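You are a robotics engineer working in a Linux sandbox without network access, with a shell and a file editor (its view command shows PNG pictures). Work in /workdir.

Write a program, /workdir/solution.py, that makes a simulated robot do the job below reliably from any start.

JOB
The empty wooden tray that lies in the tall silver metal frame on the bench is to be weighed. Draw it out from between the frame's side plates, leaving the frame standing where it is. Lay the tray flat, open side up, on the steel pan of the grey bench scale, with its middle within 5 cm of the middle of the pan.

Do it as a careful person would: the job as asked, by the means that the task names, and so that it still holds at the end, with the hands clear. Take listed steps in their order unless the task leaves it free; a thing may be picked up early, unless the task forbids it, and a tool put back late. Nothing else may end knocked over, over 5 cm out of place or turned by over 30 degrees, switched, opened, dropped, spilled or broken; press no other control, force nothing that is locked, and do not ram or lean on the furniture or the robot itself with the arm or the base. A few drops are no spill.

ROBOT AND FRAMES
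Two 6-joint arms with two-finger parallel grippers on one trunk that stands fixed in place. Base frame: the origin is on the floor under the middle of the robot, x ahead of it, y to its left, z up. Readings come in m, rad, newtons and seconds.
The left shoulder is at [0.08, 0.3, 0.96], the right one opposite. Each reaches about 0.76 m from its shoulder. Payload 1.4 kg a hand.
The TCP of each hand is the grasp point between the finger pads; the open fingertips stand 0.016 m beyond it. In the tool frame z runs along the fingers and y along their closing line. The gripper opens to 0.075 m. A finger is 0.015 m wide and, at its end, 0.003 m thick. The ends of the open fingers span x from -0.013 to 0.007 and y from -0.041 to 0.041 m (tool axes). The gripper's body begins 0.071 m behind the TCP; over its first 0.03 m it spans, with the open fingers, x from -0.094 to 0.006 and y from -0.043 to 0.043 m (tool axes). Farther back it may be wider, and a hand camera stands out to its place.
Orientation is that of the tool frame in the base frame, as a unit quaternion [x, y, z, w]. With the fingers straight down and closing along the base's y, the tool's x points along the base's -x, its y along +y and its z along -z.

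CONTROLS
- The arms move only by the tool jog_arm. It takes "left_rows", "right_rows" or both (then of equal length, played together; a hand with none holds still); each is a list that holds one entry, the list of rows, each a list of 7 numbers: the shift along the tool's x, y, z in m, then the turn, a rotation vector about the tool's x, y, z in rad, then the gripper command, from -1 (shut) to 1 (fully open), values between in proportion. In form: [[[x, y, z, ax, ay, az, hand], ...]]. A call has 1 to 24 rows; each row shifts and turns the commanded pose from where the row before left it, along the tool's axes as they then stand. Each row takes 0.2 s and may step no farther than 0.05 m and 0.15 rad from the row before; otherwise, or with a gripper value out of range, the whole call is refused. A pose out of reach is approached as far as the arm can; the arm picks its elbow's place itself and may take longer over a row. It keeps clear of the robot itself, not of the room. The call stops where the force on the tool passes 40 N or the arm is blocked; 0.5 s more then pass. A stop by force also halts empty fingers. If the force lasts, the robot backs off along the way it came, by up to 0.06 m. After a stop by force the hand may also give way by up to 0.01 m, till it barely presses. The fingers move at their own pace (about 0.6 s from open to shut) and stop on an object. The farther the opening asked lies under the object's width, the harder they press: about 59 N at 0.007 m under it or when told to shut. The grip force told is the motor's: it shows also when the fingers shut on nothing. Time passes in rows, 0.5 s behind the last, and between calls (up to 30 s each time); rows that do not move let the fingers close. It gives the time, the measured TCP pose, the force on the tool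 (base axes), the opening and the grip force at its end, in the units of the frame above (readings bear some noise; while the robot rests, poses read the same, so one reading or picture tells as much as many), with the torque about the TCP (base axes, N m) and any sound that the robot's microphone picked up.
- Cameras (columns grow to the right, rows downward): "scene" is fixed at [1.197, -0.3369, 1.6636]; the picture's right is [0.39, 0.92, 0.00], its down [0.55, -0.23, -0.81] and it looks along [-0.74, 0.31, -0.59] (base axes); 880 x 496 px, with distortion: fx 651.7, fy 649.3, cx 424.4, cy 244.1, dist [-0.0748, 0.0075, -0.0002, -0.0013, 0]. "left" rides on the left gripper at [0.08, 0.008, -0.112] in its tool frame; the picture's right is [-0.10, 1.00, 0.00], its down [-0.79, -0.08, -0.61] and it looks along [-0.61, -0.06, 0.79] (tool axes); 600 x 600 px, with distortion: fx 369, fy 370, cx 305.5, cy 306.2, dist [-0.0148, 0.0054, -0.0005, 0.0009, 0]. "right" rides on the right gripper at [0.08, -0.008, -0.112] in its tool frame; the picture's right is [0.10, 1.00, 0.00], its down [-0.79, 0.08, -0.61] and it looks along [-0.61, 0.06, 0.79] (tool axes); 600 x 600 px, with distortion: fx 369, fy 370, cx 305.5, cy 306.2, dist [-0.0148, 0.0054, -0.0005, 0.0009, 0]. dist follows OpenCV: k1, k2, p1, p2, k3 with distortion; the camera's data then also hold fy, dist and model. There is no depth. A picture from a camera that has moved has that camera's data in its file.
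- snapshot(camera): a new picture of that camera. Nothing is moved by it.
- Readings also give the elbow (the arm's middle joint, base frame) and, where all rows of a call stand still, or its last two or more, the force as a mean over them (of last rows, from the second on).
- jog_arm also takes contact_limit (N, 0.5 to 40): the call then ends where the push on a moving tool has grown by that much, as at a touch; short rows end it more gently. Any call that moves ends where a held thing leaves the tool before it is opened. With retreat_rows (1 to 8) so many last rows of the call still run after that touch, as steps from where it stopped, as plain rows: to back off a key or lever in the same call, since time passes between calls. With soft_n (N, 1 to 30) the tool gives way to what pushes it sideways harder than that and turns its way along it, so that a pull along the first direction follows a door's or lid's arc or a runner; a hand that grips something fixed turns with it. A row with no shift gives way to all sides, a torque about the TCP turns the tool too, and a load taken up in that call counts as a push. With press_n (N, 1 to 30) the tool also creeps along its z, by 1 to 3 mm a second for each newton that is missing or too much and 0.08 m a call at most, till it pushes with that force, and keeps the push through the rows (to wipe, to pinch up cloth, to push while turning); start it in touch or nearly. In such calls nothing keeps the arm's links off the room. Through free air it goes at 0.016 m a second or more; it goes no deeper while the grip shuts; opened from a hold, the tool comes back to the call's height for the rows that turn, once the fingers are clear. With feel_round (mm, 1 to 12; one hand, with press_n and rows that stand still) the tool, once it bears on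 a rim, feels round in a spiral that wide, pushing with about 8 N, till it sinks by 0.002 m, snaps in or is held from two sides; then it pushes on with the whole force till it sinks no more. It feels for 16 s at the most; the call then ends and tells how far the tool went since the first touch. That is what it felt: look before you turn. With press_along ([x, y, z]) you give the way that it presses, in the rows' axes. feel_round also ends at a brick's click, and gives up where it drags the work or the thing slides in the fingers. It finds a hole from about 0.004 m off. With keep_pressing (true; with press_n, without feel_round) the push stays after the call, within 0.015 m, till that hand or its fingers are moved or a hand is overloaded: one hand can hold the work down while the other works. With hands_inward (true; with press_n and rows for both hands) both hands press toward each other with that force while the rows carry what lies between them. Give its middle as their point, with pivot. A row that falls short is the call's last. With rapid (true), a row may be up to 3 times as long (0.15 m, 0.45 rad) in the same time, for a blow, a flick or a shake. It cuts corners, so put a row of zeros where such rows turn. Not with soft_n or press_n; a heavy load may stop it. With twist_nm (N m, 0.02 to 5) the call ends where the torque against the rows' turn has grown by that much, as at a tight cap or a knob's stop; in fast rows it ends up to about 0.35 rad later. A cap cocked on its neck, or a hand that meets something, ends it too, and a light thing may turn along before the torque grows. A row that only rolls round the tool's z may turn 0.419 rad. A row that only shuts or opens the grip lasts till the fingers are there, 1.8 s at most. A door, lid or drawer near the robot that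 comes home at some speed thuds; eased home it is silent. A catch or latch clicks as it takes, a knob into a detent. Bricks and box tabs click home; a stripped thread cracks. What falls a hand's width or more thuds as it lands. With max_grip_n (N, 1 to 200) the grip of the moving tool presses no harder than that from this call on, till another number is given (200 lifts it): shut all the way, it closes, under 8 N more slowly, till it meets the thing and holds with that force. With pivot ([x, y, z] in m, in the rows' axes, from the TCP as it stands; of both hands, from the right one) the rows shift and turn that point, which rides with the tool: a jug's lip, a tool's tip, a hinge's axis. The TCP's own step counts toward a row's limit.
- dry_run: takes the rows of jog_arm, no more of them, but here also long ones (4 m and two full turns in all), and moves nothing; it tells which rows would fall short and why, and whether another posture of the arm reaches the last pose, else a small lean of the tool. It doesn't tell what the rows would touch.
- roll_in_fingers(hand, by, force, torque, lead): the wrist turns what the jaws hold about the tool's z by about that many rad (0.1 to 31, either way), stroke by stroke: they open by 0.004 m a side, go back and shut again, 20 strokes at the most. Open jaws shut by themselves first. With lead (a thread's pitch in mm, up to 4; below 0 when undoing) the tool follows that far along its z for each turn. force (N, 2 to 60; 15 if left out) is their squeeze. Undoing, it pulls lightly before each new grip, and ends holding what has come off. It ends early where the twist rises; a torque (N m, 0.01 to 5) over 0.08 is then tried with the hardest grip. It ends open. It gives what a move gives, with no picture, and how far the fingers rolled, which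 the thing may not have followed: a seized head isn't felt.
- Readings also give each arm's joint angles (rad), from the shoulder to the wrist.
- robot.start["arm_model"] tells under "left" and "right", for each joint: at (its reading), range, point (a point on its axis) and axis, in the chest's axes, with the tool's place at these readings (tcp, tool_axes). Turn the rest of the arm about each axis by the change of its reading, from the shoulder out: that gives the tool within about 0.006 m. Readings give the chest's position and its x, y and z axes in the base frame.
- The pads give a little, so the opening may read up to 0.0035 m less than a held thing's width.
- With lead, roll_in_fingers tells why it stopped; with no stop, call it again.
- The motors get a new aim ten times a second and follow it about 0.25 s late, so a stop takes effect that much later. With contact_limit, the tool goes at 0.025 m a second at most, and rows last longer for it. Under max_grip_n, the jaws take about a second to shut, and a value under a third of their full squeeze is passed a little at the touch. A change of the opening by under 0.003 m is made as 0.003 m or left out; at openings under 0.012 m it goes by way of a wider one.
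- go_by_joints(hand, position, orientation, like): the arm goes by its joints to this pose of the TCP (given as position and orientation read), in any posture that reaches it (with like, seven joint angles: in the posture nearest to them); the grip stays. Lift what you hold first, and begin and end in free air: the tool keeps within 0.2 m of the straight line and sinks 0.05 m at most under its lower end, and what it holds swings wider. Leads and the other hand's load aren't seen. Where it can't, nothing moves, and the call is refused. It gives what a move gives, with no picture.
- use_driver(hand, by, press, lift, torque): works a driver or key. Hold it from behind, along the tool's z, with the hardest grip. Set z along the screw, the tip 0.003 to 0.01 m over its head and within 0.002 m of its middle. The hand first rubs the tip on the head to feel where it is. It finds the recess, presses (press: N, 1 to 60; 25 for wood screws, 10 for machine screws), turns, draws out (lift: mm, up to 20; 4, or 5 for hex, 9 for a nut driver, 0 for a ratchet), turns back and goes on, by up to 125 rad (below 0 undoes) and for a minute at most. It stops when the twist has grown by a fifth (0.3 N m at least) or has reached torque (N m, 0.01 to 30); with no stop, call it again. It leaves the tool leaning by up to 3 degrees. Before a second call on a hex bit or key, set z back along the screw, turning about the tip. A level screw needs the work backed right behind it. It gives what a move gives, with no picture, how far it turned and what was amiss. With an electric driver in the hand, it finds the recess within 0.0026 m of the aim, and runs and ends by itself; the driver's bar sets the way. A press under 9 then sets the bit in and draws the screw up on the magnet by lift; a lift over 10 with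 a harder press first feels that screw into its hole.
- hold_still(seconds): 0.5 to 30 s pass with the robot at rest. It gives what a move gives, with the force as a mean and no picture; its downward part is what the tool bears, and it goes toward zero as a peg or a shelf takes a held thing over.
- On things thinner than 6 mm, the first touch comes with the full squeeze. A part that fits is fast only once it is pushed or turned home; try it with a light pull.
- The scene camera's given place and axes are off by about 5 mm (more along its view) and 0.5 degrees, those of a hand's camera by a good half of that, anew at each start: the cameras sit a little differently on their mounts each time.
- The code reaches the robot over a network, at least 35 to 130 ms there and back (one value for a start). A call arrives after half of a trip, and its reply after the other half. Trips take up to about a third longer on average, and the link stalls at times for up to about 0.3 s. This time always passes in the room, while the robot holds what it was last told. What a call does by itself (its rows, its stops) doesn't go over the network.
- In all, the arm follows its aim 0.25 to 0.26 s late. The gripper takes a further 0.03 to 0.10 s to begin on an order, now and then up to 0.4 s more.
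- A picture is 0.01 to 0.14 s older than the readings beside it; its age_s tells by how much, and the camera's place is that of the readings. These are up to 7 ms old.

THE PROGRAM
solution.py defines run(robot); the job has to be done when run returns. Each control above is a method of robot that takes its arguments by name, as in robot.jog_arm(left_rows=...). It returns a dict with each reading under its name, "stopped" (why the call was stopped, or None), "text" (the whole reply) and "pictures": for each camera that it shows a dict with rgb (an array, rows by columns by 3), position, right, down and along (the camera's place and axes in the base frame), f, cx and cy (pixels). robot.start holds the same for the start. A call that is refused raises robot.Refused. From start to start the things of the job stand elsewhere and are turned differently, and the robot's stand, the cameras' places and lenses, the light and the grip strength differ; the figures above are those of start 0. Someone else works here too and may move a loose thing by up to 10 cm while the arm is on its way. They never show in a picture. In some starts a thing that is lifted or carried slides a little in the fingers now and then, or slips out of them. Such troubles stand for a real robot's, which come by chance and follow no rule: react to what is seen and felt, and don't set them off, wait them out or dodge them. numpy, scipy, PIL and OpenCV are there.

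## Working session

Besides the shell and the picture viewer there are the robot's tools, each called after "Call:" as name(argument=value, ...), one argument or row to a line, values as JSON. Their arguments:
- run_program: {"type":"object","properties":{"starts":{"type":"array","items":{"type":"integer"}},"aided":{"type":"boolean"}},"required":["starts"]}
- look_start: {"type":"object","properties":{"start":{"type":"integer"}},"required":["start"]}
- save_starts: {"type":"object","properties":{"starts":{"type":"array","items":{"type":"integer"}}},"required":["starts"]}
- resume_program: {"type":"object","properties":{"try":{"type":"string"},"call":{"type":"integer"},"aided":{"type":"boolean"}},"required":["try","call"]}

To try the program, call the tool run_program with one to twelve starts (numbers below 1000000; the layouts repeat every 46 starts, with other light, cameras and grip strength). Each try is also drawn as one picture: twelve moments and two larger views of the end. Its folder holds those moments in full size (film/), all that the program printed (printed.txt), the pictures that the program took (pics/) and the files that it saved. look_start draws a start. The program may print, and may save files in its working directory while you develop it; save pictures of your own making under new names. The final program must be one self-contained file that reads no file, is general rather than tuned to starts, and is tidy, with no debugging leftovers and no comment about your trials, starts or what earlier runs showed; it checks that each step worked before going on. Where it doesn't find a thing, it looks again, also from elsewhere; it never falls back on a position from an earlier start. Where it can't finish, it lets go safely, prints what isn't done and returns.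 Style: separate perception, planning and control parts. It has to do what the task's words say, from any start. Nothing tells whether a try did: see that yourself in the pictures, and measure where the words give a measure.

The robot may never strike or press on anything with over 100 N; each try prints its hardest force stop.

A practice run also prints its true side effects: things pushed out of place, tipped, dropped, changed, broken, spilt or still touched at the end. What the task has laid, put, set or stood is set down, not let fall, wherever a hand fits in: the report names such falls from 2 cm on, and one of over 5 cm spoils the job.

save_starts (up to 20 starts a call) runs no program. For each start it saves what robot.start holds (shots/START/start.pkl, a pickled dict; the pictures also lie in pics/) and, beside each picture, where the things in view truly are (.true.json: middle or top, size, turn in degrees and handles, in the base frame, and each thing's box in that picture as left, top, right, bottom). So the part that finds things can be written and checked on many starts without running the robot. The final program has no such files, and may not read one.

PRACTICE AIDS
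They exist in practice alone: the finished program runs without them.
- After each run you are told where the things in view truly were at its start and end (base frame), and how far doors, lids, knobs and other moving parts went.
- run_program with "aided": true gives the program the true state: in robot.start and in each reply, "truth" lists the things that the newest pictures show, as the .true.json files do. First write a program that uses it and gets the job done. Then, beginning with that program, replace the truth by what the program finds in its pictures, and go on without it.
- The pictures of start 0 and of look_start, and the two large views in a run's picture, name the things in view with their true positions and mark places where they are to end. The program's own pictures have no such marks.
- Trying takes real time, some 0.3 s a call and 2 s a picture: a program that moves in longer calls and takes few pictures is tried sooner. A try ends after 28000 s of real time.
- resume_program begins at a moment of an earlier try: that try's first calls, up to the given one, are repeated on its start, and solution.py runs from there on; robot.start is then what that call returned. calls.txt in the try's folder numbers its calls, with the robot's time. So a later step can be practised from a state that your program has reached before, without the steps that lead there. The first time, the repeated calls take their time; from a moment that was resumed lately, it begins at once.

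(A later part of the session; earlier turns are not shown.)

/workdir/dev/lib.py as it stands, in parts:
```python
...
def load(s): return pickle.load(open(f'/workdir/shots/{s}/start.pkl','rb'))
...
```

```bash
cd /workdir; cat dev/parts/b_perc.py
```

```text
# ======================================================================================
# Perception
# ======================================================================================

WOOD_OUTLINE, RIM_CREASE, ANY_EDGE = 0, 1, 2

# A fitted place, the share of its marks that lie on an edge, and how many more do so than by chance.
Found = collections.namedtuple("Found", "place share evidence")


class Picture:
    """A picture without its lens distortion, with maps of brightness and of wood colour."""

    def __init__(self, data):
        self.focal = np.array([data["f"], data.get("fy", data["f"])], float)
        self.centre = np.array([data["cx"], data["cy"]], float)
        lens = np.array([[self.focal[0], 0, self.centre[0]], [0, self.focal[1], self.centre[1]], [0, 0, 1]])
        rgb = np.asarray(data["rgb"], np.float32)
        self.height, self.width = rgb.shape[:2]
        maps = cv2.initUndistortRectifyMap(lens, np.asarray(data.get("dist", np.zeros(5)), float), None, lens,
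                                           (self.width, self.height), cv2.CV_32FC1)
        rgb = cv2.GaussianBlur(cv2.remap(rgb, *maps, cv2.INTER_LINEAR, borderMode=cv2.BORDER_REPLICATE), (0, 0), 0.8)
        self.pose = pose(data["position"], Rotation.from_matrix(
            np.array([data["right"], data["down"], data["along"]], float).T).as_matrix())
        self.rgb = self._balanced(rgb)
        self.light = np.log(self.rgb.mean(axis=2) + 12.0)
        self.wood = self._wood_colour(self.rgb)

    @staticmethod
    def _balanced(rgb):
        """The picture with its grey surfaces made neutral and of middle brightness."""
        some = rgb[::4, ::4].reshape(-1, 3) + 1.0
        level = some.mean(axis=1)
        some = some[(level > np.percentile(level, 35)) & (level < 235)]
        warmth = np.log(some[:, 0] / some[:, 2])
        grey = np.median(some[warmth < np.percentile(warmth, 20) + 0.2], axis=0)
        return (rgb * (115.0 / grey)).astype(np.float32)

    @staticmethod
    def _wood_colour(rgb):
        """0 to 1: orange-brown, as against grey, yellow tape and red or orange paint."""
        red, green, blue = np.log(rgb + 4.0).transpose(2, 0, 1)
        warmth = red - blue
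        hue = (red - green) / np.maximum(warmth, 0.3)
        return (np.clip((warmth - 0.18) / 0.42, 0, 1) * np.clip((hue - 0.14) / 0.1, 0, 1)
                * np.clip((0.72 - hue) / 0.1, 0, 1)).astype(np.float32)

    def project(self, points):
        """Pixels of points given in the camera's axes."""
        return points[..., :2] / np.maximum(points[..., 2:], 0.02) * self.focal + self.centre

    def shows(self, pixels, border=4):
        return ((pixels[..., 0] > border) & (pixels[..., 0] < self.width - 1 - border)
                & (pixels[..., 1] > border) & (pixels[..., 1] < self.height - 1 - border))

    def edge_maps(self, kind, slack):
        """For 16 directions, 0 to 1: a step up that way within about `slack` pixels."""
        source, full = (self.wood, 0.1) if kind == WOOD_OUTLINE else (self.light, 0.035)
        source = cv2.GaussianBlur(source, (0, 0), 0.8)
        gx, gy = (cv2.Sobel(source, cv2.CV_32F, *order) / 8 for order in ((1, 0), (0, 1)))
        disc = cv2.getStructuringElement(cv2.MORPH_ELLIPSE, (2 * slack + 1, 2 * slack + 1))
        maps = []
        for angle in np.arange(16) * np.pi / 8:
            c, s = float(np.cos(angle)), float(np.sin(angle))
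            step = gx * c + gy * s
            step = np.abs(step) if kind == ANY_EDGE else step
            step = np.clip((step - 1.8 * np.abs(gy * c - gx * s)) / full, 0, 1)
            maps.append(cv2.GaussianBlur(cv2.dilate(step, disc), (0, 0), 0.3 + 0.6 * slack))
        maps = np.array(maps)
        return maps - 0.5 * maps.mean(axis=0)


def lookup(image, pixels):
    flat = pixels.reshape(len(pixels), -1, 2).astype(np.float32)
    return cv2.remap(image, flat[..., 0], flat[..., 1], cv2.INTER_LINEAR,
                     borderMode=cv2.BORDER_REPLICATE).reshape(pixels.shape[:-1])


class Marks:
    """Points on a thing's edges: place, edge direction, the way to the bright or wooden side, kind."""

    def __init__(self, lines, spacing):
        rows = [np.r_[a + t * (b - a), (b - a) / np.linalg.norm(b - a), inward, kind]
                for a, b, inward, kind in lines
                for n in [max(2, int(round(np.linalg.norm(b - a) / spacing)))]
                for t in (np.arange(n) + 0.5) / n]
        self.table = np.array(rows).reshape(-1, 10)

    points = property(lambda self: self.table[:, :3])
    kinds = property(lambda self: self.table[:, 9].astype(int))

    def keep(self, chosen):
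        self.table = self.table[chosen]
        return self

    def in_picture(self, picture, seen_as):
        """Pixels and unit normals (to the bright or wooden side) for a pose in the camera's axes."""
        here, along, inward = (picture.project(apply(seen_as, self.points + 1e-3 * step))
                               for step in (0.0, self.table[:, 3:6], self.table[:, 6:9]))
        normal = (along - here)[:, ::-1] * (1, -1)
        normal /= np.linalg.norm(normal, axis=1, keepdims=True) + 1e-12
        return here, normal * np.where((normal * (inward - here)).sum(axis=1) < 0, -1, 1)[:, None]


def hidden(solids, place, eye, points, grown):
    """Which points (base frame) the solids of a thing at this place hide from the eye."""
    back = inverse(place)
    eye, points = apply(back, eye), apply(back, points)
    return np.any([solid.hides(eye, points, grown) for solid in solids], axis=0)


def tray_lines(eye):
    """The tray's outline and the creases beside its bright rim, for an eye given in its own axes."""
    lines, up = [], np.array([0, 0, 1.0])
    for a, b, one, two in box(*[(-h, h) for h in TRAY_HALF]).edges:
        facing = [normal @ (eye - a) > 0 for normal in (one, two)]
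        if facing[0] != facing[1]:
            lines.append((a, b, -(one + two), WOOD_OUTLINE))
        elif facing[0] and max(one[2], two[2]) > 0.5:
            lines.append((a, b, up - one - two, RIM_CREASE))
    for a, b, one, two in box(*[(-h, h) for h in TRAY_HALF - (TRAY_WALL, TRAY_WALL, 0)]).edges:
        outward = one + two - up
        if max(one[2], two[2]) > 0.5 and eye[2] > a[2] and outward @ (eye - a) < -0.02:
            lines.append((a, b, outward, RIM_CREASE))
    return lines


def solid_lines(solids, eye, outline_only=False):
    """The longer edges of solids that are turned toward the eye."""
    return [(a, b, -(one + two), ANY_EDGE) for solid in solids for a, b, one, two in solid.edges
            for facing in [int(one @ (eye - a) > 0) + int(two @ (eye - a) > 0)]
            if np.linalg.norm(b - a) > 0.025 and (facing == 1 or facing == 2 and not outline_only)]


def scale_lines(eye):
    return solid_lines(SCALE[:3], eye) + solid_lines([SCALE[3], SCALE_SCREEN], eye, outline_only=True)


class Model:
    """What a thing should look like from a given place."""

    def __init__(self, solids, lines, spacing):
        self.solids, self.lines, self.spacing = solids, lines, spacing

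    def marks(self, place, camera, others=(), coarseness=1.0):
        """The marks in view; others are (solids, place, margin) of things that may hide them."""
        eye = camera[:3, 3]
        marks = Marks(self.lines(apply(inverse(place), eye)), self.spacing * coarseness)
        points = apply(place, marks.points)
        covered = hidden(self.solids, place, eye, points, -0.0004)
        for solids, where, margin in others:
            covered |= hidden(solids, where, eye, points, margin)
        return marks.keep(~covered)


TRAY_MODEL = Model(TRAY, tray_lines, 0.005)
FRAME_MODEL = Model(FRAME, lambda eye: solid_lines(FRAME, eye), 0.012)
SCALE_MODEL = Model(SCALE, scale_lines, 0.012)


def edge_scores(picture, maps, marks, seen_as, trials):
    """Sum of the edge evidence at the marks for each of many poses near `seen_as` (camera axes)."""
    _, normals = marks.in_picture(picture, seen_as)
    direction = np.round(np.arctan2(normals[:, 1], normals[:, 0]) / (np.pi / 8)).astype(int) % 16
    trials = trials.astype(np.float32)
    points = marks.points.astype(np.float32) @ trials[:, :3, :3].transpose(0, 2, 1) + trials[:, None, :3, 3]
    pixels = picture.project(points)
    inside = picture.shows(pixels, 2)
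    column, row = (np.where(inside, pixels[..., k] + 0.5, 0).astype(np.int32) for k in (0, 1))
    total = np.zeros(len(trials))
    for kind, evidence in maps.items():
        chosen = marks.kinds == kind
        total += (evidence[direction[chosen], row[:, chosen], column[:, chosen]] * inside[:, chosen]).sum(axis=1)
    return total


def find_steps(picture, pixels, normals, kinds, reach):
    """For each mark, how far along its normal the likeliest step lies, and how clear that is (0 to 1)."""
    offsets = np.arange(-reach - 1, reach + 1.01, 0.5)
    tangents = normals[:, ::-1] * (1, -1)
    grid = (pixels[:, None, None] + offsets[None, :, None, None] * normals[:, None, None]
            + np.array([-2.0, 0.0, 2.0])[None, None, :, None] * tangents[:, None, None])
    light, wood = (lookup(image, grid).mean(axis=2) for image in (picture.light, picture.wood))
    light, wood = ((profile[:, 4:] - profile[:, :-4]) / 2 for profile in (light, wood))
    offsets = offsets[2:-2]
    kinds = kinds[:, None]
    strength = np.where(kinds == WOOD_OUTLINE, np.maximum(wood, 0) / 0.12,
                        np.where(kinds == RIM_CREASE, np.maximum(light, 0), np.abs(light)) / 0.05)
    peak = np.zeros_like(strength, bool)
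    peak[:, 1:-1] = (strength[:, 1:-1] >= strength[:, :-2]) & (strength[:, 1:-1] > strength[:, 2:])
    best = (np.minimum(strength, 1.3) * peak * np.exp(-0.5 * (offsets / (0.8 * reach)) ** 2)).argmax(axis=1)
    best = np.clip(best, 1, len(offsets) - 2)
    left, middle, right = (strength[np.arange(len(best)), best + k] for k in (-1, 0, 1))
    refine = np.clip(0.5 * (left - right) / np.minimum(left - 2 * middle + right, -1e-6), -0.5, 0.5)
    clear = np.clip((middle - 0.2) / 0.6, 0, 1) * peak[np.arange(len(best)), best]
    return offsets[best] + 0.5 * refine, clear


def fit(picture, model, place, camera, spread, others=(), start=None, about=None, reaches=(8, 5, 3, 3, 2)):
    """Move a thing till its edges lie on those of the picture.

    `place` is where it is expected, `spread` how sure that is (m and rad, base axes, turns about
    the point `about`), `start` where to begin. Returns the place, the share of the marks that
    found their edge, and how many did.
    """
    about = place[:3, 3] if about is None else about
    to_camera = inverse(camera)

    def moved(change):
        rotation = turn(change[3:])
        return pose(about + change[:3] - rotation @ about, rotation) @ place

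    change = np.zeros(6)
    if start is not None:
        step = start @ inverse(place)
        change = np.r_[apply(step, about) - about, turn_vector(step[:3, :3])]
    stiffness = np.diag(1.0 / np.asarray(spread, float) ** 2)
    for reach in reaches:
        now = moved(change)
        marks = model.marks(now, camera, others(now) if callable(others) else others)
        pixels, normals = marks.in_picture(picture, to_camera @ now)
        inside = picture.shows(pixels) & (apply(to_camera @ now, marks.points)[:, 2] > 0.03)
        if inside.sum() < 12:
            return Found(now, 0.0, 0.0)
        marks, pixels, normals = marks.keep(inside), pixels[inside], normals[inside]
        offsets, clear = find_steps(picture, pixels, normals, marks.kinds, reach)
        goals = (pixels * normals).sum(axis=1) + offsets

        def misses(trial):
            return (picture.project(apply(to_camera @ moved(trial), marks.points)) * normals).sum(axis=1) - goals

        slopes = np.array([(misses(change + 1e-5 * unit) - misses(change)) / 1e-5 for unit in np.eye(6)]).T
        for _ in range(5):
            miss = misses(change)
            weights = clear / (1 + (miss / (0.4 * reach)) ** 2) ** 2 / 2.0 ** 2
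            change = change - np.linalg.solve(slopes.T @ (slopes * weights[:, None]) + stiffness,
                                              slopes.T @ (weights * miss) + stiffness @ change)
    pixels, normals = marks.in_picture(picture, to_camera @ moved(change))
    agreed = []
    for aside in (0, -11, -7, 7, 11):
        offsets, clear = find_steps(picture, pixels + aside * normals, normals, marks.kinds, 2)
        agreed.append(clear * (np.abs(offsets) < 1.3))
    return Found(moved(change), float(agreed[0].mean()), float((agreed[0] - np.mean(agreed[1:], axis=0)).sum()))


FLAT_SPREAD = (0.03, 0.03, 0.003, 0.008, 0.008, 0.15)


def search_flat(picture, model, maps, height, xs, ys, yaws, others=lambda place: (), count=4):
    """The best few separate places for a thing standing level, by a sweep over a grid."""
    to_camera = inverse(picture.pose)
    scores = np.zeros((len(xs), len(ys), len(yaws)))
    patches = [np.array_split(np.arange(len(axis)), max(1, int(np.ptp(axis) / 0.25))) for axis in (xs, ys)]
    for rows, columns, k in itertools.product(*patches, range(len(yaws))):
        place = flat_pose(xs[rows].mean(), ys[columns].mean(), height, yaws[k])
        marks = model.marks(place, picture.pose, others(place), coarseness=2.0)
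        trials = np.tile(place, (len(rows) * len(columns), 1, 1))
        trials[:, :2, 3] = list(itertools.product(xs[rows], ys[columns]))
        patch = edge_scores(picture, maps, marks, to_camera @ place, to_camera @ trials)
        scores[rows[0]:rows[-1] + 1, columns[0]:columns[-1] + 1, k] = patch.reshape(len(rows), len(columns))
    places = []
    for _ in range(count):
        i, j, k = np.unravel_index(scores.argmax(), scores.shape)
        places.append(flat_pose(xs[i], ys[j], height, yaws[k]))
        scores[np.ix_(np.abs(xs - xs[i]) < 0.02, np.abs(ys - ys[j]) < 0.02, np.abs(yaws - yaws[k]) < 0.2)] = -np.inf
    return places


def locate_flat(picture, model, kind, height, xs, ys, yaws, others=lambda place: (), count=4, spread=FLAT_SPREAD):
    """Fitted candidates as (place, share, number of marks found), the best first."""
    maps = {kind: picture.edge_maps(kind, 2)}
    fits = [fit(picture, model, place, picture.pose, spread, others, reaches=(6, 4, 3, 2))
            for place in search_flat(picture, model, maps, height, xs, ys, yaws, others, count)]
    return sorted(fits, key=lambda found: -found[2])


def locate_near(picture, model, place, spread, about, others, tries=5):
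    """The best fit, free in all six ways, of a wooden thing that is expected near a place."""
    random, spread = np.random.default_rng(0), np.asarray(spread, float)
    to_camera = inverse(picture.pose)
    all_maps = {slack: {WOOD_OUTLINE: picture.edge_maps(WOOD_OUTLINE, slack)} for slack in (7, 3)}

    def places(changes):
        steps = np.tile(np.eye(4), (len(changes), 1, 1))
        steps[:, :3, :3] = Rotation.from_rotvec(changes[:, 3:]).as_matrix()
        steps[:, :3, 3] = about + changes[:, :3] - steps[:, :3, :3] @ about
        return steps @ place

    def ranked(changes, slack, near):
        marks = model.marks(near, picture.pose, others(near), coarseness=1.5)
        scores = edge_scores(picture, all_maps[slack], marks, to_camera @ near, to_camera @ places(changes))
        return changes[np.argsort(0.5 * ((changes / spread) ** 2).sum(axis=1) - scores)]

    fits = []
    for change in ranked(random.normal(size=(6000, 6)) * spread * 1.2, 7, place)[:tries]:
        for scatter, slack in ((0.4, 7), (0.25, 3), (0.12, 3)):
            nearby = np.r_[[change], change + random.normal(size=(700, 6)) * spread * scatter]
            change = ranked(nearby, slack, places(change[None])[0])[0]
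        fits.append(fit(picture, model, place, picture.pose, spread, others, places(change[None])[0], about))
    return max(fits, key=lambda found: found[2])
```

```bash
cd /workdir; cat dev/expbase.py dev/e2.py dev/lib.py dev/t1.py dev/vis.py; nproc; free -g
```

```text
import pickle, numpy as np, cv2
from scipy.spatial.transform import Rotation as Rot
def rx(a): return Rot.from_rotvec([a,0,0]).as_matrix()
def ry(a): return Rot.from_rotvec([0,a,0]).as_matrix()
def rz(a): return Rot.from_rotvec([0,0,a]).as_matrix()
DOWN=np.diag([-1.,1,-1]); D=np.radians
np.set_printoptions(precision=4,suppress=True,linewidth=160)
LOG=[]
class H:
    def __init__(s,robot,hand): s.r=robot;s.h=hand;s.last=robot.start;s.g=1.0
    def pose(s): return np.array(s.last[s.h+'_position']),Rot.from_quat(s.last[s.h+'_orientation']).as_matrix()
    def step(s,p,R,lin=0.03,ang=0.12,**kw):
        p0,R0=s.pose(); w=Rot.from_matrix(R0.T@R).as_rotvec()
        n=int(max(1,np.ceil(np.linalg.norm(p-p0)/lin),np.ceil(np.linalg.norm(w)/ang)))
        rows=[list(map(float,np.r_[(R0@Rot.from_rotvec(w*i/n).as_matrix()).T@(p-p0)/n,w/n,s.g])) for i in range(n)]
        for i in range(0,n,24):
            s.last=s.r.jog_arm(**{s.h+'_rows':[rows[i:i+24]]},**kw)
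            if s.last['stopped']: print('STOP',s.last['stopped']);break
        p1,R1=s.pose()
        print('t',s.last['time'],'err mm',(p1-p)*1e3,'deg',np.degrees(Rot.from_matrix(R1@R.T).as_rotvec()),'F',s.last[s.h+'_force'],'M',s.last[s.h+'_moment'],'open',s.last[s.h+'_opening'],list(s.last['pictures']))
    def go(s,p,R,n=2,**kw):
        for _ in range(n): s.step(np.array(p,float),R,**kw)
    def grip(s,g,**kw):
        s.g=g; s.last=s.r.jog_arm(**{s.h+'_rows':[[[0,0,0,0,0,0,g]]*4]},**kw); print("grip",s.last[s.h+"_opening"],s.last[s.h+"_gripper_force"])
    def snap(s,c=None,tag=''):
        r=s.r.snapshot(camera=c or s.h); LOG.append((tag,c or s.h,r,s.last)); pickle.dump(LOG,open('log.pkl','wb'))
        print('snap',tag,[ (t['centre'],t['yaw'],t['tilt']) for t in r.get('truth',[]) if t['name'] in('empty wooden tray','metal frame')]); return r
def tool_of(L): p,R=L.pose(); return pose(p,R)
def look(L,tray_read,frame_rel,spread,tag):
    r=L.snap(tag=tag); pic=Picture(r['pictures'][L.h]); tool=tool_of(L)
    oth=lambda p:[(gripper_solids(L.last[L.h+'_opening']),tool,0.002)]+([(FRAME,p@frame_rel,0.002)] if frame_rel is not None else [])
    pl,sh,n=locate_near(pic,TRAY_MODEL,tray_read,spread,tool[:3,3],oth)
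    rel=inverse(pl)@tool
    print('  fit',round(sh,2),n,'tcp in tray',rel[:3,3]*1e3,'rot',np.degrees(turn_vector(rel[:3,:3]@DOWN.T)))
    return pl
def run(robot):
    T=robot.start['truth']; T=T['things'] if isinstance(T,dict) else T
    tr=np.array([t for t in T if t['name']=='empty wooden tray'][0]['centre'])+[0,0,.0005]
    pan=tr+[.06,.33,.0875]
    L=H(robot,'left'); tray=pose(tr); fr=pose((0,0,-.0175))
    G=pose((-0.104,0.0705,0.0135),ry(-D(49))@DOWN)
    L.go([0.26,0.28,1.05],ry(-D(20))@DOWN,1)
    L.g=-0.1
    goal=tray@shifted(G,(-.07,0,.08)); L.go(goal[:3,3],goal[:3,:3],2)
    pl=look(L,tray,fr,[.01]*3+[.05]*3,'far')
    for off in ((-.02,0,.035),(0,0,0.0)):
        tool=tool_of(L); true=tray@inverse(pl)@tool
        dp=true[:3,3]-tool[:3,3]; dR=true[:3,:3]@tool[:3,:3].T; print('  dp',dp*1e3,np.degrees(turn_vector(dR)))
        goal=tray@shifted(G,off); L.go(goal[:3,3]-dp,dR.T@goal[:3,:3],2,lin=0.015)
        tool=tool_of(L); exp=tool@inverse(pose(tool[:3,3]+dp,dR@tool[:3,:3]))@tray
        pl=look(L,exp,fr,[.004]*3+[.02]*3,'near')
    L.grip(-1); pl=look(L,pl,fr,[.004]*3+[.02]*3,'closed'); L.snap('scene')
    held=inverse(tool_of(L))@pl
    if L.last["left_opening"]>0.008: return
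    p,R=L.pose()
    for k in range(1,5):
        L.go(p+[-.053*k,0,.002],R,1,lin=0.012)
        look(L,tool_of(L)@held,None,[.003]*3+[.03]*3,f'pull{k}')
    L.snap('scene')
    L.go(p+[-.212,0,.14],R,1,lin=0.02); look(L,tool_of(L)@held,None,[.003]*3+[.05]*3,'up'); L.snap('scene')
    print(robot.hold_still(seconds=2)['left_mean force'])
    goal=pose(pan+[0,0,.0135])@G; gp=goal[:3,3]-dp
    L.go([p[0]-.212,gp[1],gp[2]+.05],R,1,lin=0.025)
    L.go(gp+[0,0,.05],R,1,lin=0.025); look(L,tool_of(L)@held,None,[.003]*3+[.05]*3,'over'); L.snap('scene')
    for dz in (.02,.01,0,-.007,-.014):
        L.go(gp+[0,0,dz],R,1,lin=0.01); look(L,tool_of(L)@held,None,[.003]*3+[.05]*3,f'down{dz}')
    L.grip(-.1)
    L.go(gp+[-.03,0,.06],R,1,lin=0.02); L.snap(); L.snap('scene')
import pickle,json,cv2,numpy as np
from scipy.spatial.transform import Rotation as Rot
def load(s): return pickle.load(open(f'/workdir/shots/{s}/start.pkl','rb'))
def truth(s):
    T={}
    for c in ['scene','left','right']:
        for t in json.load(open(f'/workdir/shots/{s}/pics/000_{c}.true.json'))['things']: T.setdefault(t['name'],t)
    tr=np.array(T['empty wooden tray']['centre'])
    pan=np.array(T['bench scale pan']['top']) if 'bench scale pan' in T else tr+[0.06,0.33,0.088]
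    return tr,pan,T
def KR(p):
    K=np.array([[p['f'],0,p['cx']],[0,p.get('fy',p['f']),p['cy']],[0,0,1.]])
    return K,np.array([p['right'],p['down'],p['along']],float),np.array(p['position'],float),np.array(p.get('dist',[0]*5),float)
def proj(p,X):
    K,R,c,d=KR(p); Y=(np.atleast_2d(X)-c)@R.T
    return cv2.projectPoints(Y.reshape(-1,1,3),np.zeros(3),np.zeros(3),K,d)[0].reshape(-1,2)
def ray(p,uv):
    K,R,c,d=KR(p); n=cv2.undistortPoints(np.array(uv,float).reshape(-1,1,2),K,d).reshape(-1,2)
    v=np.c_[n,np.ones(len(n))]@R
    return c,v/np.linalg.norm(v,axis=1)[:,None]
def onz(p,uv,z):
    c,v=ray(p,uv); return c+v*((z-c[2])/v[:,2])[:,None]
def tri(obs):
    A=np.zeros((3,3));b=np.zeros(3)
    for p,uv in obs:
        c,v=ray(p,uv);v=v[0];M=np.eye(3)-np.outer(v,v);A+=M;b+=M@c
    return np.linalg.solve(A,b)

class Arm:
    def __init__(s,start,hand):
        m=start['arm_model'][hand]; k=[0,1,3,4,5,6]
        s.at=np.array(m['at'])[k]; s.rng=np.array(m['range'])[k]
        c=np.array(start['chest position'])
        s.pt=np.array(m['point'])[k]+c; s.ax=np.array(m['axis'])[k]; s.ax/=np.linalg.norm(s.ax,axis=1)[:,None]
        s.tcp=np.array(m['tcp'])+c; s.R0=np.array(m['tool_axes']).T
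    def fk(s,q):
        R=np.eye(3);t=np.zeros(3);pts=[];axs=[]
        for i in range(6):
            pts.append(R@s.pt[i]+t);axs.append(R@s.ax[i])
            Ri=cv2.Rodrigues(s.ax[i]*(q[i]-s.at[i]))[0]
            t=t+R@(s.pt[i]-Ri@s.pt[i]);R=R@Ri
        return R@s.tcp+t,R@s.R0,np.array(pts),np.array(axs)
    def ik(s,p,R,q=None,it=60):
        q=s.at.copy() if q is None else q.copy()
        for _ in range(it):
            P,Q,pts,axs=s.fk(q)
            e=np.r_[p-P,0.3*cv2.Rodrigues(R@Q.T)[0].ravel()]
            if np.linalg.norm(e)<1e-4: break
            J=np.r_[np.cross(axs,P-pts).T,0.3*axs.T]
            dq=J.T@np.linalg.solve(J@J.T+1e-4*np.eye(6),e)
            dq*=min(1,0.4/max(abs(dq).max(),1e-9))
            q=np.clip(q+dq,s.rng[:,0],s.rng[:,1])
        return q,np.linalg.norm(e)
    def margin(s,q): return np.minimum(q-s.rng[:,0],s.rng[:,1]-q).min()
def rx(a): return Rot.from_rotvec([a,0,0]).as_matrix()
def ry(a): return Rot.from_rotvec([0,a,0]).as_matrix()
def rz(a): return Rot.from_rotvec([0,0,a]).as_matrix()
DOWN=np.diag([-1.,1,-1])

def getpic(run,name):
    p=json.load(open(f'/workdir/runs/{run}/pics/{name}.json')); p['rgb']=cv2.imread(f'/workdir/runs/{run}/pics/{name}.png')[:,:,::-1].copy(); return p
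def boxedges(c,h):
    C=np.array([[x,y,z] for x in(-1,1) for y in(-1,1) for z in(-1,1)])
    return [(c+C[i]*h,c+C[j]*h) for i in range(8) for j in range(i) if (C[i]!=C[j]).sum()==1]
def draw(im,p,edges,col,k=1,o=(0,0)):
    for a,b in edges:
        u=(proj(p,np.linspace(a,b,8))+0.5-o)*k-0.5
        cv2.polylines(im,[np.round(u*16).astype(np.int32)],False,col,1,cv2.LINE_AA,4)
def onplane(p,uv,ax,val):
    c,v=ray(p,uv); return c+v*((val-c[ax])/v[:,ax])[:,None]
from vis import *
ims=[]
for s in range(34):
    tr,pan,_=L.truth(s); pic=Picture(L.load(s)['pictures']['scene'])
    t0=time.time()
    xs=np.arange(0.3,0.96,0.01); ys=np.arange(-0.6,0.7,0.01); yaws=np.radians(np.arange(-40,41,5.))
    F=locate_flat(pic,FRAME_MODEL,ANY_EDGE,0.88,xs,ys,yaws)
    fr=F[0][0]
    S=locate_flat(pic,SCALE_MODEL,ANY_EDGE,0.985,xs,ys,yaws,lambda p:[([FRAME_BLOCK],fr,0.002)],count=8,spread=(.03,.03,.004,.008,.02,.15))
    T=locate_flat(pic,TRAY_MODEL,WOOD_OUTLINE,0.8975,fr[0,3]+np.arange(-.1,.101,.01),fr[1,3]+np.arange(-.02,.021,.01),yaw_of(fr)+np.array([-.05,0,.05]),lambda p:[(FRAME,fr,0.002)])
    f=lambda X,t:'%s %.1f sh %.2f n %d (2nd %d)'%(((X[0][0][:3,3]-t)*1e3).round().astype(int),np.degrees(yaw_of(X[0][0])),X[0][1],X[0][2],max([x[2] for x in X if np.linalg.norm(x[0][:3,3]-X[0][0][:3,3])>0.03]+[0]))
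    print(s,'S',f(S,pan),'| F',f(F,np.r_[tr[:2],.88]),'| T',f(T,tr),'%.1fs'%(time.time()-t0))
import sys; sys.path.insert(0,'/workdir/dev')
import glob,time
import lib as L
exec(''.join(open(f).read() for f in sorted(glob.glob('/workdir/dev/parts/*.py'))))
np.set_printoptions(precision=4,suppress=True,linewidth=170)
def show(pic,items,k=1,crop=None,src=None):
    im=np.clip(pic.rgb[:,:,::-1]*1.1,0,255).astype(np.uint8) if src is None else cv2.cvtColor((src*255).clip(0,255).astype(np.uint8),cv2.COLOR_GRAY2BGR)
    o=np.zeros(2)
    if crop is not None: im=im[crop[1]:crop[3],crop[0]:crop[2]]; o=np.array(crop[:2])
    im=cv2.resize(im,None,fx=k,fy=k,interpolation=cv2.INTER_CUBIC)
    for model,place,cam,others in items:
        m=model.marks(place,cam,others); px,n=m.in_picture(pic,inverse(cam)@place)
        for u,kd in zip(px,m.kinds):
            u=((u+.5-o)*k-.5)
            if np.abs(u).max()<5000: cv2.circle(im,tuple(int(v) for v in np.round(u*16)),16,[(0,255,0),(255,255,0),(0,0,255)][kd],-1,cv2.LINE_AA,4)
    return im
def sheet(ims,n,name='a.jpg'):
    h=max(i.shape[0] for i in ims); w=max(i.shape[1] for i in ims); out=[]
    for i in ims:
        o=np.zeros((h,w,3),np.uint8); o[:i.shape[0],:i.shape[1]]=i; out.append(o)
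    while len(out)%n: out.append(np.zeros((h,w,3),np.uint8))
    cv2.imwrite('/workdir/dev/'+name,np.vstack([np.hstack(out[i:i+n]) for i in range(0,len(out),n)]),[1,90])
2
               total        used        free      shared  buff/cache   available
Mem:               3           0           3           0           0           3
Swap:              0           0           0
```

```bash
cd /workdir; ls runs runs/006* runs/006*/* | head -80; cat dev/tab.py dev/reach.py; python3 -c "
import pickle,pprint
s=pickle.load(open('shots/0/start.pkl','rb'))
pprint.pprint(s['arm_model'])
print(s['text'])
"
```

```text
runs/006_start18/calls.txt
runs/006_start18/film.png
runs/006_start18/log.pkl
runs/006_start18/printed.txt
runs/006_start18/solution.py

runs:
002_start1
004_start18
005_start18
006_start18

runs/006_start18:
calls.txt
film
film.png
log.pkl
pics
printed.txt
solution.py

runs/006_start18/film:
00_0s.png
01_7s.png
02_13s.png
03_14s.png
04_20s.png
05_23s.png
06_32s.png
07_36s.png
08_42s.png
09_47s.png
10_48s.png
11_48s.png

runs/006_start18/pics:
000_left.json
000_left.png
000_right.json
000_right.png
000_scene.json
000_scene.png
004_left.json
004_left.png
008_left.json
008_left.png
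011_left.json
011_left.png
014_left.json
014_left.png
015_scene.json
015_scene.png
017_left.json
017_left.png
019_left.json
019_left.png
022_left.json
022_left.png
024_left.json
024_left.png
025_scene.json
025_scene.png
027_left.json
027_left.png
028_scene.json
028_scene.png
033_left.json
033_left.png
034_scene.json
034_scene.png
036_left.json
036_left.png
038_left.json
038_left.png
040_left.json
040_left.png
043_left.json
043_left.png
045_left.json
045_left.png
import pickle,json,numpy as np,glob
for s in range(34):
    d=pickle.load(open(f'shots/{s}/start.pkl','rb'))
    T={}
    for c in ['scene','left','right']:
        for t in json.load(open(f'shots/{s}/pics/000_{c}.true.json'))['things']:
            T.setdefault(t['name'],t)
    tr=T.get('empty wooden tray',{});fr=T.get('metal frame',{});pan=T.get('bench scale pan',{})
    p=d['pictures']['scene']
    print(s,'tray',tr.get('centre'),tr.get('yaw'),'| fr',fr.get('centre'),fr.get('yaw'),'| pan',pan.get('top'),pan.get('yaw'),'| cam',p['position'].round(2),round(p['f']),'| L',np.round(d['left_position'],2),'R',np.round(d['right_position'],2),'ch',np.round(d['chest position'][2],2), tr.get('size'))
names=set()
for f in glob.glob('shots/*/pics/*.true.json'):
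    for t in json.load(open(f))['things']: names.add(t['name'])
print(names)
from lib import *
D=np.radians
st=load(1)
arms={h:Arm(st,h) for h in('left','right')}
def grasps():
    for side in(1,-1):
        for t in (0,15,30,45,60):
            yield f'S{side:+d}p{t}',np.array([-0.10,side*0.071,0.01]),ry(-D(t))@DOWN
    for roll in(90,-90):
        for t in(-60,-45,-30,-15,0,15,30,45,60):
            yield f'E{roll:+d}t{t}',np.array([-0.123,0,0.01]),rx(D(t))@rz(D(roll))@DOWN
seen=set()
for s in range(34):
    tr,pan,_=truth(s)
    key=(round(tr[0]/0.03),round(tr[1]/0.05))
    if key in seen: continue
    seen.add(key)
    out=[]
    for h,a in arms.items():
        for name,g,R in grasps():
            q=None;ok=True;m=9
            for d in(0,0.07,0.14,0.21):
                q,e=a.ik(tr+g-[d,0,0],R,q)
                if e>1e-3: ok=False;break
                m=min(m,a.margin(q))
            if not ok or m<0.08: continue
            ys=[]
            for yaw in range(-90,91,15):
                Z=rz(D(yaw));q2,e=a.ik(pan+[0,0,0.04]+Z@g,Z@R,q,30)
                if e<1e-3 and a.margin(q2)>0.08: ys.append(yaw)
            if ys: out.append(f'{h[0]}:{name}[{ys[0]},{ys[-1]}]')
    print(s,tr[:2],' '.join(out))
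{'left': {'at': [0.00541, 0.0836, 0.0, 1.52524, 1.52751, 1.58109, -0.00471],
          'axis': [[0.0, 0.0, -1.0],
                   [0.0053, 1.0, 0.0],
                   [0.0, 0.0, 0.0],
                   [0.0053, 1.0, 0.0],
                   [0.0053, 1.0, 0.0],
                   [1.0, -0.0053, 0.0053],
                   [-0.0053, -0.0103, 0.9999]],
          'point': [[0.06, 0.3, -0.0409],
                    [0.08, 0.2999, 0.0],
                    [0.08, 0.2999, 0.0],
                    [0.1021, 0.2998, 0.2631],
                    [0.3492, 0.2984, 0.3137],
                    [0.3891, 0.2982, 0.2399],
                    [0.3497, 0.2988, 0.2044]],
          'range': [[-2.58309, 3.01942],
                    [-1.53589, 2.05949],
                    [0.0, 0.0],
                    [0.03491, 3.05433],
                    [-1.53589, 1.53589],
                    [0.03491, 3.10669],
                    [-2.05949, 2.05949]],
          'slides': [False, False, False, False, False, False, False],
          'tcp': [0.3064, 0.3006, 0.0732],
          'tool_axes': [[-0.9999, 0.0101, -0.0052],
                        [0.0101, 0.9999, 0.0103],
                        [0.0053, 0.0103, -0.9999]]},
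 'right': {'at': [-0.63198, 0.02548, 0.0, 1.58511, 1.53153, 1.57673, -0.6264],
           'axis': [[0.0, 0.0, 1.0],
                    [0.5908, 0.8068, 0.0],
                    [0.0, 0.0, 0.0],
                    [0.5908, 0.8068, 0.0],
                    [0.5908, 0.8068, 0.0],
                    [-0.8068, 0.5908, 0.0005],
                    [-0.0039, -0.0045, -1.0]],
           'point': [[0.06, -0.3, -0.0409],
                     [0.0762, -0.3118, 0.0],
                     [0.0762, -0.3118, 0.0],
                     [0.0816, -0.3158, 0.2639],
                     [0.281, -0.4618, 0.3141],
                     [0.3129, -0.4851, 0.2401],
                     [0.2808, -0.462, 0.2048]],
           'range': [[-2.58309, 3.01942],
                     [-1.53589, 2.05949],
                     [0.0, 0.0],
                     [0.03491, 3.05433],
                     [-1.53589, 1.53589],
                     [0.03491, 3.10669],
                     [-2.05949, 2.05949]],
           'slides': [False, False, False, False, False, False, False],
           'tcp': [0.2363, -0.4623, 0.074],
           'tool_axes': [[-1.0, 0.0057, 0.0039],
                         [0.0056, 1.0, -0.0045],
                         [-0.0039, -0.0045, -1.0]]}}
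time: 0.0
left_position: [0.3063, 0.3007, 1.0334]
left_orientation: [0.005, 1.0, 0.005, 0.003]
left_force: [0.6, -0.3, 0.1]
left_moment: [0.0, -0.02, 0.02]
left_opening: 0.0749
left_gripper_force: 0.1
left_joint angles: [0.005, 0.084, 0.0, 1.525, 1.527, 1.581, -0.005]
left_elbow: [0.102, 0.3, 1.223]
right_position: [0.2362, -0.4623, 1.0341]
right_orientation: [0.003, 1.0, -0.003, -0.002]
right_force: [0.3, 0.2, -0.1]
right_moment: [-0.02, 0.02, -0.05]
right_opening: 0.0749
right_gripper_force: 0.1
right_joint angles: [-0.632, 0.026, 0.0, 1.585, 1.532, 1.576, -0.627]
right_elbow: [0.0819, -0.316, 1.2241]
chest position: [-0.0002, 0.0001, 0.9598]
chest axes: [[1.0, 0.0, 0.0], [0.0, 1.0, 0.0], [0.0, 0.0, 1.0]]
```

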